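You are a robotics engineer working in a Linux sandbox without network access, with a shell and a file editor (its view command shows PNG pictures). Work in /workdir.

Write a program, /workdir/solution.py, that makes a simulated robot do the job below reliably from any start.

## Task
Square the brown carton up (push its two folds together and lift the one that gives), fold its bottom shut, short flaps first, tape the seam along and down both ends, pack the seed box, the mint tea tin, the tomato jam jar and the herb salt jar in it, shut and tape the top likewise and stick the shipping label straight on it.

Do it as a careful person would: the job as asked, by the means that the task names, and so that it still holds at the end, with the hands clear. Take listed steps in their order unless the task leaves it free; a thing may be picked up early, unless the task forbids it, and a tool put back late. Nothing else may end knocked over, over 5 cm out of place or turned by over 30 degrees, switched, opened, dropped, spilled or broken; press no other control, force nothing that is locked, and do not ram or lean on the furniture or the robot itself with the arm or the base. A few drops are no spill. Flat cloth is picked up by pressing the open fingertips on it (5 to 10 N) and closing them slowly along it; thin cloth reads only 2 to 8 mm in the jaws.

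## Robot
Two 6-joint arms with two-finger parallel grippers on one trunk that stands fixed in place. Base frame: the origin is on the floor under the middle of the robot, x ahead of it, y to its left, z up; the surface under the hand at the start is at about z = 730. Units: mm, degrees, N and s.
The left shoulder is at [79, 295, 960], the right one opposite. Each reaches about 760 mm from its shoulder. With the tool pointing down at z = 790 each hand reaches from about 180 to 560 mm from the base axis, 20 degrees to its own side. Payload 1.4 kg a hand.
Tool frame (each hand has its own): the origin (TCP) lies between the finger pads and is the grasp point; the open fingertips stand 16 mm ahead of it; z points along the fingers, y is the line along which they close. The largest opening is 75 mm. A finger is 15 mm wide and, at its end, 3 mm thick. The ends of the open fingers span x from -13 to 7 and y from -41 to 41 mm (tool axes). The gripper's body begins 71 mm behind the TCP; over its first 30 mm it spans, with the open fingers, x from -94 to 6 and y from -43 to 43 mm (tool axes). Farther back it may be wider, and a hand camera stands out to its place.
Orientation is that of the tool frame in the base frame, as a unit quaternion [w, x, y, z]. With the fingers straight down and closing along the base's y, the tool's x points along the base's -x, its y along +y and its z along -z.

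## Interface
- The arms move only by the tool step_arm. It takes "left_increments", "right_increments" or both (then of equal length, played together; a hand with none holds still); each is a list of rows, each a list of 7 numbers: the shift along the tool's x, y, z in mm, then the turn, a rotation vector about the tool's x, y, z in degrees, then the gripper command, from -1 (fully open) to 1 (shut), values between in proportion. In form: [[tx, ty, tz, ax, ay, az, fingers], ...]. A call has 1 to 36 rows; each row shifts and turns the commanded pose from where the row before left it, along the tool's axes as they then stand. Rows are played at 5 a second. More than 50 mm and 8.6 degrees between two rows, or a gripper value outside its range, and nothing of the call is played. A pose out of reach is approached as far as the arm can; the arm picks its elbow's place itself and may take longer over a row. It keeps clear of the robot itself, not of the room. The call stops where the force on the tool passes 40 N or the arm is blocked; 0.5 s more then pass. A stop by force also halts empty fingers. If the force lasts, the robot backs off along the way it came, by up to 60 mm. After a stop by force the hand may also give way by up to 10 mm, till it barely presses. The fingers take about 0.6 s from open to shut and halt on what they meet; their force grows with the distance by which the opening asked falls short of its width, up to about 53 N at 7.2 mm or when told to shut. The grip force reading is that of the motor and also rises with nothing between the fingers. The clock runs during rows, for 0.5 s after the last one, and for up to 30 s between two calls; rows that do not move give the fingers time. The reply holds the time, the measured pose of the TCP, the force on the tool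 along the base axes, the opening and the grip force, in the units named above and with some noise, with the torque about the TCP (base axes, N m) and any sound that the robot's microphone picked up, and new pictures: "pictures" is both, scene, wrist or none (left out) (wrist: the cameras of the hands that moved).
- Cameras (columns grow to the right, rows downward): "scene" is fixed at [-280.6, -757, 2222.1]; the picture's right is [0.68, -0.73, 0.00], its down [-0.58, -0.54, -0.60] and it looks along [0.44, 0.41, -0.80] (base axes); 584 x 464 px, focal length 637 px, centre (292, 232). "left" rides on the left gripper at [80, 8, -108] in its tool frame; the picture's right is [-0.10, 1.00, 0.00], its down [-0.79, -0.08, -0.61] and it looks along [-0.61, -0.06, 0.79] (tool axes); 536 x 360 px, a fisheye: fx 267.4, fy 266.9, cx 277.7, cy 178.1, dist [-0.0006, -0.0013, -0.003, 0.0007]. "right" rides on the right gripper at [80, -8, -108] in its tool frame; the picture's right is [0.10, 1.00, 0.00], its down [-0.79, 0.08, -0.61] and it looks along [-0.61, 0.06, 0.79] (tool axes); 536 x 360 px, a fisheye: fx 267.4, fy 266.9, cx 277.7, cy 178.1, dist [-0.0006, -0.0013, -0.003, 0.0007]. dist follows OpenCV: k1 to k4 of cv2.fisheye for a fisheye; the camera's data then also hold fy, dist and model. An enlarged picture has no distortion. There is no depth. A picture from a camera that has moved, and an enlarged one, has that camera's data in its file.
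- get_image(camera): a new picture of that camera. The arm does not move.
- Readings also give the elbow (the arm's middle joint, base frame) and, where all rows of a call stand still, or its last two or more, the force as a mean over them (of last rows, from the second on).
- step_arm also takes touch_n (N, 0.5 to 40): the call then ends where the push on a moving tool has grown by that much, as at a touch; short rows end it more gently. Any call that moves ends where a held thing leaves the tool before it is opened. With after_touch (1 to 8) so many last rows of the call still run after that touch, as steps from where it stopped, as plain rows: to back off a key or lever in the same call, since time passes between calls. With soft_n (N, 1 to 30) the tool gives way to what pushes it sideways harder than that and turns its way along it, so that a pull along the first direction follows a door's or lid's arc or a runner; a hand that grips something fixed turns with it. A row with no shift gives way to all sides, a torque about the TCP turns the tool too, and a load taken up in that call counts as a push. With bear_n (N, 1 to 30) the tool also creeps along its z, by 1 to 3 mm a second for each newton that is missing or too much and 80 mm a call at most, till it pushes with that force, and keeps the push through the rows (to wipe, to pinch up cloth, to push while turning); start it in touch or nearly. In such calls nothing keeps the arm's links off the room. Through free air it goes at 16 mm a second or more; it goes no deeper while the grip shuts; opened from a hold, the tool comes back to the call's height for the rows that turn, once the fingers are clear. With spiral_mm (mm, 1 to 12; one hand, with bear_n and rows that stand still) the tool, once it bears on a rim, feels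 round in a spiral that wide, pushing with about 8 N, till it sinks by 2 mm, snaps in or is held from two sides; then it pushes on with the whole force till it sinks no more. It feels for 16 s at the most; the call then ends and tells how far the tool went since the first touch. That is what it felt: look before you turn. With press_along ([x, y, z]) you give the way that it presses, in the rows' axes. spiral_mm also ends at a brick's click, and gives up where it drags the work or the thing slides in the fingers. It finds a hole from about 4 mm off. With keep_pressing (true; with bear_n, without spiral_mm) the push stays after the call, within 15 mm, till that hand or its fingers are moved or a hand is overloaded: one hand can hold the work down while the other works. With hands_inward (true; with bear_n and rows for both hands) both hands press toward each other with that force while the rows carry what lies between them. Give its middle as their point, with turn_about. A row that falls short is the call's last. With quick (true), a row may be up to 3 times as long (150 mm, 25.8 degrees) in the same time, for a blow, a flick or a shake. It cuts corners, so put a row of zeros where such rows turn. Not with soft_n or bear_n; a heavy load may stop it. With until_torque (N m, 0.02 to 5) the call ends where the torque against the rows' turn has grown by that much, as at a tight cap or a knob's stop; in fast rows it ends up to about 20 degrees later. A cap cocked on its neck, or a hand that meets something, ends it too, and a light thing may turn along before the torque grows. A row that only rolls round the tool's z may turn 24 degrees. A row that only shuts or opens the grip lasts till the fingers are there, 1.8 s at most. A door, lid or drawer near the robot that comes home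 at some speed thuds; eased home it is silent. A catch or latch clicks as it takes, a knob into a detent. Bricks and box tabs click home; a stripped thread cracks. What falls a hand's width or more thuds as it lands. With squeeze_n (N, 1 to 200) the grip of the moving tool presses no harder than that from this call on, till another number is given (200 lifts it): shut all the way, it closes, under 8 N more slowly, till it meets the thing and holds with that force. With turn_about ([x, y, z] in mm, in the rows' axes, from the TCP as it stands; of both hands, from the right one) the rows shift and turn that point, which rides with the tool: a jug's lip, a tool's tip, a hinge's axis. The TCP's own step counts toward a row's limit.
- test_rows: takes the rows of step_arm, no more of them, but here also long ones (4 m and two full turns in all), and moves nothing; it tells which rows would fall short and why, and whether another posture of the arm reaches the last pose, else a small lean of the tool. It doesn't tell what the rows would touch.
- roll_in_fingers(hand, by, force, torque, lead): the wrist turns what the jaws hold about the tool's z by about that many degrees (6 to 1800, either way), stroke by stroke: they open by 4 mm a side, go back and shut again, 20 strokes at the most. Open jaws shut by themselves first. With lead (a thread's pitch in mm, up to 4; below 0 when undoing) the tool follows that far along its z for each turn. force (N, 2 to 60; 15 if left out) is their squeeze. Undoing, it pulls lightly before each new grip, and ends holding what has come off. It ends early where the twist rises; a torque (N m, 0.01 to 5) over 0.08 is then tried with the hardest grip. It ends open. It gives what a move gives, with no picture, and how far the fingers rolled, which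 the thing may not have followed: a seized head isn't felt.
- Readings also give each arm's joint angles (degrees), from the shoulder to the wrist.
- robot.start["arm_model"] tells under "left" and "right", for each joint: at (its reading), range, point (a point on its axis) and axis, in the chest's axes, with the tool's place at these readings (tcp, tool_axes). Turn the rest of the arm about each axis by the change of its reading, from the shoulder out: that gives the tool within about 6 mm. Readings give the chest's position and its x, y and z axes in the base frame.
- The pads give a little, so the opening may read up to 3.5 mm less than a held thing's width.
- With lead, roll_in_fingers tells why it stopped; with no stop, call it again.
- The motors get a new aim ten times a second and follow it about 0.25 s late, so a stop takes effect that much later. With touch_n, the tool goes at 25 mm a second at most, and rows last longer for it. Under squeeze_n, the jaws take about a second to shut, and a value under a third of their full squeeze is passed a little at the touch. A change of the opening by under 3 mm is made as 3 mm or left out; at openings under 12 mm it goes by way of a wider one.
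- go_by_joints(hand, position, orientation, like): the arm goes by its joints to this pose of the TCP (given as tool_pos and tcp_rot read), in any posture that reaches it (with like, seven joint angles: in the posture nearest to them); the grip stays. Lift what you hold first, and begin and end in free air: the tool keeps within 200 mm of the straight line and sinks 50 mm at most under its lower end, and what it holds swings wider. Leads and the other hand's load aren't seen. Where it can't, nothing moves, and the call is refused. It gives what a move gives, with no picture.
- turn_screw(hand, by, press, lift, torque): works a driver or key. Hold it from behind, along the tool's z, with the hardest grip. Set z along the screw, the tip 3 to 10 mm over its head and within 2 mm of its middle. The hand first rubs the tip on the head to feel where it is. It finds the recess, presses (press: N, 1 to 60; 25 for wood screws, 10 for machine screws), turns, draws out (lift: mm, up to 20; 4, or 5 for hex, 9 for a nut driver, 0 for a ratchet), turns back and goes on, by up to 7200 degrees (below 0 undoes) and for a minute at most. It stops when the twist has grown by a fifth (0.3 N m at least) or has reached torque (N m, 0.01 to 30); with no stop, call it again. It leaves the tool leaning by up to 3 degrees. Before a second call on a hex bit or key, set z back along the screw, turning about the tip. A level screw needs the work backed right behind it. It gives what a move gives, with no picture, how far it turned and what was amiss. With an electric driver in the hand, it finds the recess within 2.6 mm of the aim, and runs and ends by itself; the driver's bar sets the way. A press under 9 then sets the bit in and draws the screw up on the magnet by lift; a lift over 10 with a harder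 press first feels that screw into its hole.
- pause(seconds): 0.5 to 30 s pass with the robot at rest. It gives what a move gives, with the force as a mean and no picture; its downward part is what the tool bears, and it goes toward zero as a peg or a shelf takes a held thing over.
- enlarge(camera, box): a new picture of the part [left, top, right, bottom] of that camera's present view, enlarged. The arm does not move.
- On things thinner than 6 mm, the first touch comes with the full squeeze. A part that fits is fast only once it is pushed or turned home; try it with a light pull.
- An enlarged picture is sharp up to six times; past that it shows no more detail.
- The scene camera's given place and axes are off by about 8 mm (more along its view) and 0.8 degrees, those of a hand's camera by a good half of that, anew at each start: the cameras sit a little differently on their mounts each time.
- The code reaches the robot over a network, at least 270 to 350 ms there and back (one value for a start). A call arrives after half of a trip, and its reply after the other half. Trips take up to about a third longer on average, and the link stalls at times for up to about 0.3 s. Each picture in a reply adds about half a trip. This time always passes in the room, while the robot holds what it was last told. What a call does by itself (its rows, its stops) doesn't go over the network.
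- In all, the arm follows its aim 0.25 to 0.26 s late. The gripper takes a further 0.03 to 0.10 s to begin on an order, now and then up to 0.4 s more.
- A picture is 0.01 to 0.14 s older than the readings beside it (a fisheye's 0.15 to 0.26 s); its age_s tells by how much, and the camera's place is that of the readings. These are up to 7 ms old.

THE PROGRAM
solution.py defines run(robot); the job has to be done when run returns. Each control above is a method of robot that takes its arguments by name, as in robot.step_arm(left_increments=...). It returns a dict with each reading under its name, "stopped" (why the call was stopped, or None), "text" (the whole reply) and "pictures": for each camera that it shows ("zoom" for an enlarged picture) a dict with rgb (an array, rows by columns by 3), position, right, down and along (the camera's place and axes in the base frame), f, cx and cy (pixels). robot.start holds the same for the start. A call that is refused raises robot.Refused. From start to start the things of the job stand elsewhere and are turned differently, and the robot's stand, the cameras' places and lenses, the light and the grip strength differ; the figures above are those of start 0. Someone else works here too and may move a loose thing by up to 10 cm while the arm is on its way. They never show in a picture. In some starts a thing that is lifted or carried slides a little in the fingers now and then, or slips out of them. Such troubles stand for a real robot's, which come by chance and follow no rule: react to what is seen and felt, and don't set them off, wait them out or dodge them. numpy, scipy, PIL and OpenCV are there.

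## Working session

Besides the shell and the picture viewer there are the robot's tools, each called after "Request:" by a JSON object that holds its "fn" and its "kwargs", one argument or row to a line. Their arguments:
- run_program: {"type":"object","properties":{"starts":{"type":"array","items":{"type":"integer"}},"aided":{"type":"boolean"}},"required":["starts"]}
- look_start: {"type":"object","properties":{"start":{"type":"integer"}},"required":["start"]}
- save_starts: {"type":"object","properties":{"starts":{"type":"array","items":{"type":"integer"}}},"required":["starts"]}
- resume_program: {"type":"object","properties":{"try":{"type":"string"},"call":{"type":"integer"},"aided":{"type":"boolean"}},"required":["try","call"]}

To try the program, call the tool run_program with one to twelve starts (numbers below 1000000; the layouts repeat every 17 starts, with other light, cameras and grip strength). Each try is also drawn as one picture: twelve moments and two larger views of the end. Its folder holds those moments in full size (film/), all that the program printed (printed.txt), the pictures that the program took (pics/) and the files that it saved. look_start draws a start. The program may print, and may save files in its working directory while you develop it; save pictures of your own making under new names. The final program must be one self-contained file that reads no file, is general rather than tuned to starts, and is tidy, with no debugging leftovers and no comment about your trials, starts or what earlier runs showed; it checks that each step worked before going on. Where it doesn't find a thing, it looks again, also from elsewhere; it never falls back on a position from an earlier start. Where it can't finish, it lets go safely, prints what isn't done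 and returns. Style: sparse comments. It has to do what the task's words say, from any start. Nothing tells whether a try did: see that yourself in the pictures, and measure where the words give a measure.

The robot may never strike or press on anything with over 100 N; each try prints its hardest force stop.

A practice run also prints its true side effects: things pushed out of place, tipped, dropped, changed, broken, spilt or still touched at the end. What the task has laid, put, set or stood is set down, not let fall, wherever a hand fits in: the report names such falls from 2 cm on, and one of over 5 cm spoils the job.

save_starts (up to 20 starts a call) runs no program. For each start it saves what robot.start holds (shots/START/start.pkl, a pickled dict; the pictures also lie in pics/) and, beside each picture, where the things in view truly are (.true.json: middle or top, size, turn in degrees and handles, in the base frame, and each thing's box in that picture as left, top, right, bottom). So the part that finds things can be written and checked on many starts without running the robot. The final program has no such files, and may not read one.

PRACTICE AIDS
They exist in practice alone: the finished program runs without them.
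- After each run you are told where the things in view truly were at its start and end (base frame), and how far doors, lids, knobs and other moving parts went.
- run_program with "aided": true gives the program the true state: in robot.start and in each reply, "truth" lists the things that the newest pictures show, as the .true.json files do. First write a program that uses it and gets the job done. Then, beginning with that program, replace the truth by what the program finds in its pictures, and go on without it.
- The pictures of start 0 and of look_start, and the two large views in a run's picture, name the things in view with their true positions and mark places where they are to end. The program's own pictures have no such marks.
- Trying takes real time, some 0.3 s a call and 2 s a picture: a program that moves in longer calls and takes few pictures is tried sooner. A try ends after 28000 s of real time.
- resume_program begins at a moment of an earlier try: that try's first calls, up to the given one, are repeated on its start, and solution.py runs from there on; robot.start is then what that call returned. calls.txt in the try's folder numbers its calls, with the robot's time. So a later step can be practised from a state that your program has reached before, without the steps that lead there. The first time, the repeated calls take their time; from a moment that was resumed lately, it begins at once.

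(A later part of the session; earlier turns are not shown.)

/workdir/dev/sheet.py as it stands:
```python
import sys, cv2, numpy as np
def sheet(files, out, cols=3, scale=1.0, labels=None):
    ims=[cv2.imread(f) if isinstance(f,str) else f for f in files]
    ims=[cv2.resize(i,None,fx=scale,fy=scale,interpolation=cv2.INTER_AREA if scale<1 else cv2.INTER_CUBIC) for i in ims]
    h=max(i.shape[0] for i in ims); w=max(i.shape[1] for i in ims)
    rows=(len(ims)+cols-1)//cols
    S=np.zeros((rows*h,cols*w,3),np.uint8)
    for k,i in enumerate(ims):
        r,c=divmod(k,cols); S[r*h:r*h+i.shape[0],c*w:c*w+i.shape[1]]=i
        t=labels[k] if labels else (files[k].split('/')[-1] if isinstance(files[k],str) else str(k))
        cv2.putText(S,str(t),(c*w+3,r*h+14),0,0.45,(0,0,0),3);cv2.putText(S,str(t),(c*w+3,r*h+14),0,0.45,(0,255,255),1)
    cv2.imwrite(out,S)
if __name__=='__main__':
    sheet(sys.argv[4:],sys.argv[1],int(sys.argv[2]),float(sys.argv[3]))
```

```bash
cd /workdir; sh dev/build.sh /tmp/t.py; python3 -m pyflakes solution.py 2>&1 | head -30; wc -l src/*.py; ls dev; cat /tmp/t.py; cat dev/build.sh
```

```text
python3.13: No module named pyflakes
   164 src/a_geom.py
   273 src/b_arm.py
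   279 src/c_vision.py
    79 src/d_shapes.py
   213 src/e_look.py
   176 src/f_poses.py
   113 src/g_plan.py
   236 src/h_items.py
   259 src/i_carton.py
   200 src/j_tape.py
    99 src/k_job.py
  2091 total
bot0.py
build.sh
calib_study.py
calib_study2.py
cam0.py
d.sh
dry.py
dryrun.py
exp.py
kin.py
layouts.py
lib0.py
mk.sh
off.py
par.sh
pl1.py
rep.py
sheet.py
sub.py
t_flip057.py
t_label059.py
t_tape056.py
tips_study.py
v
v.py
wrap.py
def run(robot): develop(robot, shots=('ends','stick_label','shove'))
# build.sh [extra.py]: development build; 'final' builds the clean program
cd /workdir
if [ "$1" = final ]; then cat src/*.py > solution.py; else cat src/*.py dev/wrap.py $1 > solution.py; fi
python3 -m pyflakes solution.py 2>/dev/null | grep -v "redefinition\|imported but" ; python3 -c "import ast;ast.parse(open('solution.py').read())"
```

```bash
cd /workdir; cat dev/dryrun.py; cat dev/wrap.py; cat /tmp/sub.py; cat /tmp/par.sh; cat /tmp/pl1.py
```

```text
# kinematic dry run of the whole job on layouts: python3 dev/dryrun.py 0 1 2
__name__='x'
exec(open('/workdir/dev/pl1.py').read())
import traceback,collections
I=lambda v:'('+','.join('%.0f'%x for x in v)+')' if v is not None else '-'
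def where(): return next(f'{f.name}:{f.lineno}' for f in traceback.extract_stack()[::-1] if f.filename=='<string>' and f.name not in ('play','move','both','jaws','<lambda>','approach','travel','rise','<dictcomp>'))
def dry(s,verbose=False):
    global fit,examine
    j=setup(s); bad={}; clock=[0]; marks=[]
    fit=lambda shape,g,*a,**k: Fit(np.array(g,float),0.9,100,np.zeros(len(g)))
    examine=lambda parts,place,*a: Seen(parts,place,1)
    j.view=lambda *a: None; j.glance=lambda *a: []; j.check_grip=lambda *a: None; j.rest=lambda s: None
    j.force=lambda h: vec(0,40,0); j.hearing=lambda snd: snd=='rip' or not j.heard and where().endswith('x')
    j.survey=lambda: None
    def flag(k,v):
        k=(where(),k); bad[k]=min(bad.get(k,99),v)
    def play(paths,openings=None,**o):
        n=max(map(len,paths.values())); clock[0]+=n/5+0.85
        for i in range(n):
            B={}
            for h,arm in j.arms.items():
                if h in paths:
                    T=paths[h][min(i,len(paths[h])-1)]
                    if openings and h in openings: arm.opening=openings[h][min(i,len(openings[h])-1)]
                    mm,deg=gap(arm.cmd,T)
                    if mm>49 or deg>8.5: flag(h[0]+'jump',-max(mm,deg))
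                    arm.cmd=T
                q,m=arm.solve(arm.cmd); B[h]=arm.balls(q)
                if h in paths:
                    if m<0: flag(h[0]+'reach',m)
                    if i%2 and i<n-1: continue
                    c=clearance(B[h],BODY)
                    if c<0: flag(h[0]+'body',c)
                    for name,parts in j.things.items():
                        if name=='carton':
                            nb=len(B[h])-len(arm.carried)-len(PALM)-2*len(FINGER)
                            c=clearance(np.vstack([B[h][:nb],B[h][nb+2*len(FINGER):nb+2*len(FINGER)+len(PALM)]]),parts[::3])
                        else: c=clearance(B[h],parts)
                        if c<0: flag(h[0]+name[:4],c)
                    c=(B[h][:,2]-B[h][:,3]).min()-TABLE
                    if c<-12: flag(h[0]+'table',c)
            if len(B)==2 and not(i%2 and i<n-1):
                c=spacing(*B.values())
                if c<0: flag('arms',c)
        for h in paths: j.arms[h].read=j.arms[h].chain(j.arms[h].last_stop)[0] if j.arms[h].last_stop.any() else j.arms[h].cmd
    j.play=play
    for name in ('settle','transfer','slide_flat','shift_gun','draw_near','true_up'):
        def w(*a,f=getattr(j,name),name=name,**k):
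            t=clock[0]; r=f(*a,**k)
            if clock[0]>t: marks.append(name[:5]+(I(j.box[:3]) if name=='settle' else a[1].hand[0]+a[0][:2] if name=='transfer' else ''))
            return r
        setattr(j,name,w)
    t=time.time()
    try:
        for k,(what,step) in enumerate(j.steps()):
            step(); marks.append(f'|{k}')
            if k==2: j.box[3]=87
    except Exception: print(traceback.format_exc()[-500:])
    print(s,'clock %.0f cpu %.0f'%(clock[0],time.time()-t),*marks)
    print('   ',*[f'{w}/{k}{v:.0f}' for (w,k),v in bad.items()],flush=True)
for s in map(int,sys.argv[1:]): dry(s)

# ---- development wrapper
import pickle, time, sys, copy, traceback, io, glob
np.set_printoptions(precision=1, suppress=True, linewidth=200)
DBG = None
def dbg(*a):
    global DBG
    DBG = DBG or open('dbg.txt', 'w')
    print(*a, file=DBG, flush=True)
def I(v): return '(' + ','.join('%.0f' % x for x in np.ravel(v)) + ')'
class Log:
    def __init__(s, robot):
        s.r, s.start, s.Refused, s.L, s.truth, s.clock = robot, robot.start, robot.Refused, [], {}, 0
        s.note(robot.start)
    def note(s, r):
        s.clock = r.get('clock', s.clock)
        for t in r.get('truth', []): s.truth[t['name']] = {**t, 'n': len(s.L)}
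    def __getattr__(s, n):
        def f(**k):
            r = getattr(s.r, n)(**k); s.L.append((n, k, r)); s.note(r); return r
        return f
class Pk(pickle.Pickler):
    def persistent_id(s, o):
        if isinstance(o, Part): return ('Part', o.outline, o.z0, o.z1, o.colour, o.T)
        if isinstance(o, Seen): return ('Seen', *o)
class Un(pickle.Unpickler):
    def persistent_load(s, p): return globals()[p[0]](*p[1:])
def state_of(j):
    d = {k: v for k, v in j.__dict__.items() if k not in ('robot', 'arms', 'left', 'right', 'blank', 'scene', 'reply', 'plan', 'measured', 'log') and not callable(v)}
    d['_arms'] = {h: dict(a.__dict__) for h, a in j.arms.items()}; d['_clock'] = j.reply['clock']; d['_scene'] = j.scene.T
    b = io.BytesIO(); Pk(b).dump(d); return b.getvalue()
def restore(j, b):
    d = Un(io.BytesIO(b)).load()
    for h, a in d.pop('_arms').items(): j.arms[h].__dict__.update(a)
    j.scene.T = d.pop('_scene'); j.__dict__.update(d)
def carton_truth(T):
    try:
        f, b, l = (T['brown carton' + n] for n in ('', ' back wall', ' left wall'))
        return I((vec(*f['centre']) + b['centre']) / 2) + ' front' + I(f['centre']) + ' yaw%.0f sq%.0f ' % (f['yaw'] + 90, l['now']) + I([t['now'] for n, t in sorted(T.items()) if 'flap' in n])
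    except Exception as e: return repr(e)
def instrument(j, g, shots=()):
    def where():
        return '<'.join(f'{f.name}:{f.lineno}' for f in traceback.extract_stack()[::-1] if f.filename.endswith('solution.py') and f.name not in ('play', 'move', 'both', 'where', 'wrapped', 'jaws', 'run', 'develop', '<lambda>', 'after_play', 'steps'))[:60]
    def hook(name, after):
        f = getattr(j, name)
        def wrapped(*a, **k):
            try: r = f(*a, **k)
            except Trouble as t:
                if name == 'play': dbg('!!', t); after_play(None, a, k)
                raise
            after(r, a, k); return r
        setattr(j, name, wrapped)
    def after_play(r, a, k):
        w = where(); t = j.reply['text']; extra = ' '.join(l[:90] for l in t.splitlines() if 'heard' in l or 'short by' in l)
        dbg(f'  {len(g.L)} t{g.clock:.0f} {w}', *[f'{h[0].upper()}{I(j.tip(h))} f{I(j.force(h))} w{j.width(h):.0f}' for h in a[0]], extra)
        if w.startswith('lay_tape') and 'right' in a[0]:
            dbg('        roller', I(apply(inv(j.crease_frame()), j.tip('right', apply(inv(j.grip), ROLLER))) - CARD * Z))
        if any(w.startswith(s + ':') for s in shots) and 'carton' in j.things:
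            j.overview(corners_of(j.things['carton'])); dbg('      pic', len(g.L), carton_truth(g.truth))
    def after_note(r, a, k):
        t = g.truth.get({'gun': 'red tape gun', 'label': 'shipping label', 'carton': 'brown carton'}.get(a[0], a[0]))
        dbg('NOTE', a[0], I(a[1].place), '%.2f' % a[1].score, t and f"true {I(t['centre'])} {t['yaw'] + 90:.0f}")
    hook('play', after_play); hook('note', after_note)
    hook('locate', lambda r, a, k: dbg('BOX', I(r), 'true', carton_truth(g.truth)))
    hook('place_for', lambda r, a, k: dbg('place_for', I(r)) if 'work_room' not in where() else 0)
    hook('option', lambda r, a, k: dbg('option', a[0].hand, r))
    hook('take_stock', lambda r, a, k: dbg('STOCK edge', j.edge, r))
    hook('transfer', lambda r, a, k: dbg('TRANSFER', r, a[0], a[1].hand, 'ease%.1f' % a[1].ease, a[1].tilt, I(a[1].pick), I(a[1].put)))
    def after_tape(r, a, k):
        if 'ends' in shots:
            for h in SIDE:
                j.look(h, apply(j.crease_frame(), grid((-30, 30), [123 * SIDE[h]], (-70, 0))), 1, (230, 330)); dbg('      pic', len(g.L), 'end', h)
    hook('tape', after_tape)
    global fit, calibrate
    fit0, cal0 = fit, calibrate
    def fit(*a, **k):
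        r = fit0(*a, **k)
        if 'locate' in where()[:24]: dbg('    fit', I(r.values), 'q%.2f n%d' % (r.quality, r.points), r.doubt, len(a[2]))
        return r
    def calibrate(*a):
        r = cal0(*a); dbg('CAL', r[:3], *[x.errors for x in a[0]]); return r
def develop(robot, FROM=None, stop=None, shots=(), steps=None):
    g = Log(robot); snaps, first, t0 = [], 0, time.time()
    if FROM:
        start0 = pickle.load(open(f'/workdir/runs/{FROM}/start.pkl', 'rb')); real = g.start; g.start = start0; j = Job(g)
        old = pickle.load(open(f'/workdir/runs/{FROM}/snaps.pkl', 'rb'))
        first, _, _, b = min(old, key=lambda s: abs(s[2] - real['clock'])); restore(j, b); j.take(real)
    else:
        j = Job(g); start0 = robot.start
    pickle.dump(start0, open('start.pkl', 'wb'))
    instrument(j, g, shots)
    try:
        for k, (what, step) in list(enumerate(steps(j) if steps else j.steps()))[first:stop]:
            call = max([i + 1 for i, c in enumerate(g.L) if c[0] == 'step_arm'], default=0)
            snaps.append((k, call, j.reply['clock'], state_of(j))); dbg('=====', k, what, 'call', call)
            print(k, what[:14], f'c{call} t{g.clock:.0f}', end=' | ')
            step()
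        snaps.append((k + 1, len(g.L), j.reply['clock'], state_of(j))); print('END')
    except Exception:
        dbg(traceback.format_exc()); print(traceback.format_exc()[-420:])
    try:
        j.let_go()
    finally:
        pickle.dump(snaps, open('snaps.pkl', 'wb')); pickle.dump((g.start, g.L), open('log.pkl', 'wb')); print(f't{g.clock:.0f} real {time.time() - t0:.0f}')
def sub(f,a,b):
    f=f if '/' in f else __import__('glob').glob(f'/workdir/src/{f}_*.py')[0]
    s=open(f).read(); assert s.count(a)==1,(f,a,s.count(a)); open(f,'w').write(s.replace(a,b))

def cut(f,a,b,new):
    f=__import__('glob').glob(f'/workdir/src/{f}_*.py')[0]; s=open(f).read(); assert s.count(a)==1,a; i=s.index(a); k=s.index(b,i) if b else len(s); open(f,'w').write(s[:i]+new+s[k:])
(OMP_NUM_THREADS=1 python3 $1 0 1 2 3 4 5 6 7 8 > /tmp/o1 2>&1 &  OMP_NUM_THREADS=1 python3 $1 9 10 11 12 13 14 15 16 >/tmp/o2 2>&1; wait); cat /tmp/o1 /tmp/o2
exec(open('/workdir/dev/off.py').read())
from layouts import truth
EDGE=[220,230,330,180,230,330,330,230,275,280,180,330,280,130,230,240,180]
FL=[(470,-60,10),(439,-191,20),(514,-158,-6),(360,-37,0),(410,-137,0),(510,-87,0),(468,-92,16),(407,-204,13),(460,-137,0),(453,-174,2),(360,-237,0),(510,-87,0),(460,-37,0),(255,-105,29),(336,-209,3),(397,-143,33),(335,-155,-10)]
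GUNS={4:(444,-550,5),2:(596,-534,-11),6:(556,-453,-3),10:(394,-650,5),13:(345,-527,22),15:(505,-469,-4)}
def setup(s):
    r=R_(); r.start=pickle.load(open(f'/workdir/shots/{s}/start.pkl','rb')); j=Job(r); T=truth(s)
    j.edge=EDGE[s]; j.things['beyond']=beyond(j.edge); j.ground=grid(j.edge + np.arange(48, 340, 16), np.arange(-100, 290, 16))
    j.note('carton',Seen(FLAT,vec(*FL[s]),1)); j.box=np.r_[FL[s],2]
    g=GUNS.get(s,(j.edge+214,FL[s][1]-413+(FL[s][2]>5)*60,5)); j.note('gun',Seen(GUN,vec(*g),1)); j.gun_home=vec(*g)
    t=T['shipping label']; j.note('label',Seen(LABEL+FEEDER,vec(*t['centre'][:2],t['yaw']+90),1))
    for n in ITEMS: t=T[n]; j.note(n,Seen(ITEMS[n],vec(*t['centre'][:2],t['yaw']+90),1))
    return j
TASKS=((SQUARING, 0), (STANDING_UP, ON_FLAPS), (TAPING, ON_FLAPS), (TURNING_OVER, ON_FLAPS), (OPENING_OUT, ON_BOTTOM), (PACKING, ON_BOTTOM), (FOLDING, ON_BOTTOM), (TAPING, ON_BOTTOM))
if __name__=='__main__':
  for s in map(int,sys.argv[1:]):
    j=setup(s); t=time.time(); taken=j.work_room()
    print(s,'e',j.edge,*['%d,%d,%d:%.0f'%(*j.plan[id(k),top],j.suited(k,top,j.plan[id(k),top],j.fixtures(k))) for k,top in TASKS],'| way:',[n[:4] for n in ITEMS if clearance(taken,j.things[n])<10],'t%.0f'%(time.time()-t),flush=True)
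```

```bash
cd /workdir; cat dev/off.py | head -30; cp /tmp/pl1.py dev/pl1.py; timeout 550 python3 dev/dryrun.py 4 13 2 2>&1 | tail -40
```

```text
import glob
exec(''.join(open(f).read() for f in sorted(glob.glob('/workdir/src/*.py'))))
import pickle,sys,time; sys.path.insert(0,'/workdir/dev')
from sheet import sheet
np.set_printoptions(precision=1,suppress=True,linewidth=170)
class R_: pass
def load(run):
    r=R_(); r.start,L=pickle.load(open(f'/workdir/runs/{run}/log.pkl','rb')); j=Looking(r); V=[]; T={t['name']:t for t in r.start.get('truth',[])}
    for n,k,rep in L:
        T.update({t['name']:t for t in rep.get('truth',[])})
        if n=='step_arm':
            j.take(rep)
            for h in SIDE:
                if h+'_increments' in k: j.arms[h].opening=(1-k[h+'_increments'][-1][6])*37.5
        elif n=='get_image':
            V.append(j.view(k['camera'],rep['pictures'][k['camera']])); V[-1].truth={t['name']:t for t in rep.get('truth',[])}
    return j,V,T
def draw(v,shapes,around='plain',scale=1):
    im=np.ascontiguousarray((v.image*210).clip(0,255).astype(np.uint8)[...,::-1]); im=cv2.resize(im,None,fx=scale,fy=scale,interpolation=cv2.INTER_CUBIC)
    for parts in shapes:
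        i,l,o=contour(parts,v,5)
        for p in v.project(points_on(parts,i,l)): cv2.circle(im,((p+.5)*scale).astype(int).tolist(),0,(0,0,255),1)
        for p in Edges(parts,v,5,10,around).pixels: cv2.circle(im,((p+.5)*scale).astype(int).tolist(),1,(0,255,0),-1)
    return im
def cal(s):
    j,V,T=load(f'060_start{s}'); e,g=pickle.load(open(f'/tmp/cal{s}.pkl','rb'))
    for h,a in j.arms.items(): a.set_errors(e[h])
    for v in V: v.follow()
    c=T['brown carton']; G=frame(*g)@inv(frame(*c['centre'][:2],c['yaw']+90))
    return j,V,T,g,G
Traceback (most recent call last):
  File "/workdir/dev/dryrun.py", line 56, in dry
    step(); marks.append(f'|{k}')
    ~~~~^^
  File "<string>", line 2050, in stick_label
  File "<string>", line 2050, in <genexpr>
  File "<string>", line 1547, in attempt
  File "<string>", line 2029, in take_label
  File "<string>", line 545, in share
TypeError: cannot unpack non-iterable numpy.float64 object

4 clock 1145 cpu 89 translto translse |0 |1 |2 true_ |3 settl(395,-150,31) shift |4 settl(395,-150,16) |5 translse transrse transrto translmi transrmi translhe transrhe |6 settl(440,-195,-8) |7 settl(395,-180,26) |8 shift |9
    transfer:1404/ltoma-20 let_loose:1433/ltoma-48 transfer:1404/lseed-19 transfer:1408/ltable-17 set_down:1428/ltable-30 let_loose:1433/lseed-56 let_loose:1433/ltable-30 park:881/rjump-23 take_gun:1820/rgun-14 lay_tape:1964/arms-2 swing_round:1766/rcart-7 swing_round:1767/rcart-4 swing_round:1768/rcart-4 swing_round:1769/rcart-1 transfer:1404/rseed-16 transfer:1408/rtable-17 set_down:1428/rtable-13 let_loose:1433/rseed-50 let_loose:1433/rtable-13 transfer:1404/rtoma-19 let_loose:1433/rtoma-45 let_loose:1436/rtoma-4 transfer:1404/lmint-20 let_loose:1433/lmint-49 transfer:1404/rmint-15 let_loose:1433/rmint-46 let_loose:1436/rmint-2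 transfer:1404/lherb-20 let_loose:1433/lherb-44 transfer:1404/rherb-11 let_loose:1433/rherb-45 take_label:2025/llabe-3 take_label:2026/llabe-5
Traceback (most recent call last):
  File "/workdir/dev/dryrun.py", line 56, in dry
    step(); marks.append(f'|{k}')
    ~~~~^^
  File "<string>", line 2050, in stick_label
  File "<string>", line 2050, in <genexpr>
  File "<string>", line 1547, in attempt
  File "<string>", line 2029, in take_label
  File "<string>", line 545, in share
TypeError: cannot unpack non-iterable numpy.float64 object

13 clock 1070 cpu 110 translmi |0 slide |1 |2 true_ |3 settl(395,-165,31) |4 settl(395,-165,16) |5 translse transrse transrto translmi transrmi translhe transrhe |6 settl(410,-210,-8) |7 settl(395,-180,26) |8 |9
    transfer:1404/lmint-20 let_loose:1433/lmint-49 drag_flat:1566/lbody-1 open_up:1584/rgun-0 open_up:1585/rgun-6 open_up:1587/rgun-6 park:881/ljump-40 take_gun:1820/rgun-13 swing_round:1766/rcart-7 swing_round:1767/rcart-4 swing_round:1768/rcart-4 swing_round:1769/rcart-1 transfer:1404/lseed-17 transfer:1408/ltable-16 set_down:1428/ltable-30 let_loose:1433/lseed-55 let_loose:1433/ltable-30 transfer:1404/rseed-17 transfer:1408/rtable-16 set_down:1428/rtable-13 let_loose:1433/rseed-50 let_loose:1433/rtable-13 transfer:1404/rtoma-17 let_loose:1433/rtoma-45 let_loose:1436/rtoma-4 transfer:1404/rmint-15 let_loose:1433/rmint-46 let_loose:1436/rmint-2 transfer:1404/lherb-20 let_loose:1433/lherb-44 transfer:1404/rherb-11 let_loose:1433/rherb-45 park:881/rjump-15 take_label:2025/llabe-3 take_label:2026/llabe-5
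Traceback (most recent call last):
  File "/workdir/dev/dryrun.py", line 56, in dry
    step(); marks.append(f'|{k}')
    ~~~~^^
  File "<string>", line 2050, in stick_label
  File "<string>", line 2050, in <genexpr>
  File "<string>", line 1547, in attempt
  File "<string>", line 2029, in take_label
  File "<string>", line 545, in share
TypeError: cannot unpack non-iterable numpy.float64 object

2 clock 1234 cpu 118 translto |0 slide |1 |2 true_ |3 settl(500,-120,41) shift |4 |5 settl(485,-120,16) settl(470,-165,8) draw_ draw_ translse transrse translto transrto translmi transrmi translhe transrhe |6 settl(485,-165,0) |7 settl(485,-135,36) |8 shift |9
    transfer:1404/ltoma-20 let_loose:1433/ltoma-48 drag_flat:1564/lreach-0 drag_flat:1565/lreach-0 drag_flat:1566/lreach-0 drag_flat:1567/lreach-0 true_up:1652/rjump-23 true_up:1652/lreach-0 take_gun:1820/rgun-14 swing_round:1766/rcart-5 swing_round:1767/rcart-8 swing_round:1768/rcart-10 swing_round:1769/rcart-5 hold_sides:1735/rreach-0 spread_flaps:1665/rjump-23 park:881/rjump-23 draw_near:1463/lreach-0 draw_near:1464/lreach-0 draw_near:1464/lseed-12 draw_near:1465/lseed-4 transfer:1404/lseed-19 transfer:1408/ltable-17 set_down:1428/ltable-29 let_loose:1433/lseed-56 let_loose:1433/ltable-29 transfer:1404/rseed-16 transfer:1408/rtable-17 set_down:1428/rtable-13 let_loose:1433/rseed-50 let_loose:1433/rtable-13 transfer:1404/rtoma-18 let_loose:1433/rtoma-46 let_loose:1436/rtoma-4 transfer:1404/lmint-20 let_loose:1433/lmint-49 transfer:1392/rjump-34 transfer:1404/rmint-14 let_loose:1433/rmint-46 let_loose:1436/rmint-3 transfer:1404/lherb-21 let_loose:1433/lherb-45 transfer:1392/rreach-0 transfer:1404/rherb-11 set_down:1425/rreach-0 let_loose:1433/rherb-45 fold_short:1674/rjump-23 fold_short:1674/ljump-38 look:923/ljump-26 lay_tape:1964/arms-2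 take_label:2016/ljump-29 take_label:2025/llabe-4 take_label:2026/llabe-5
```

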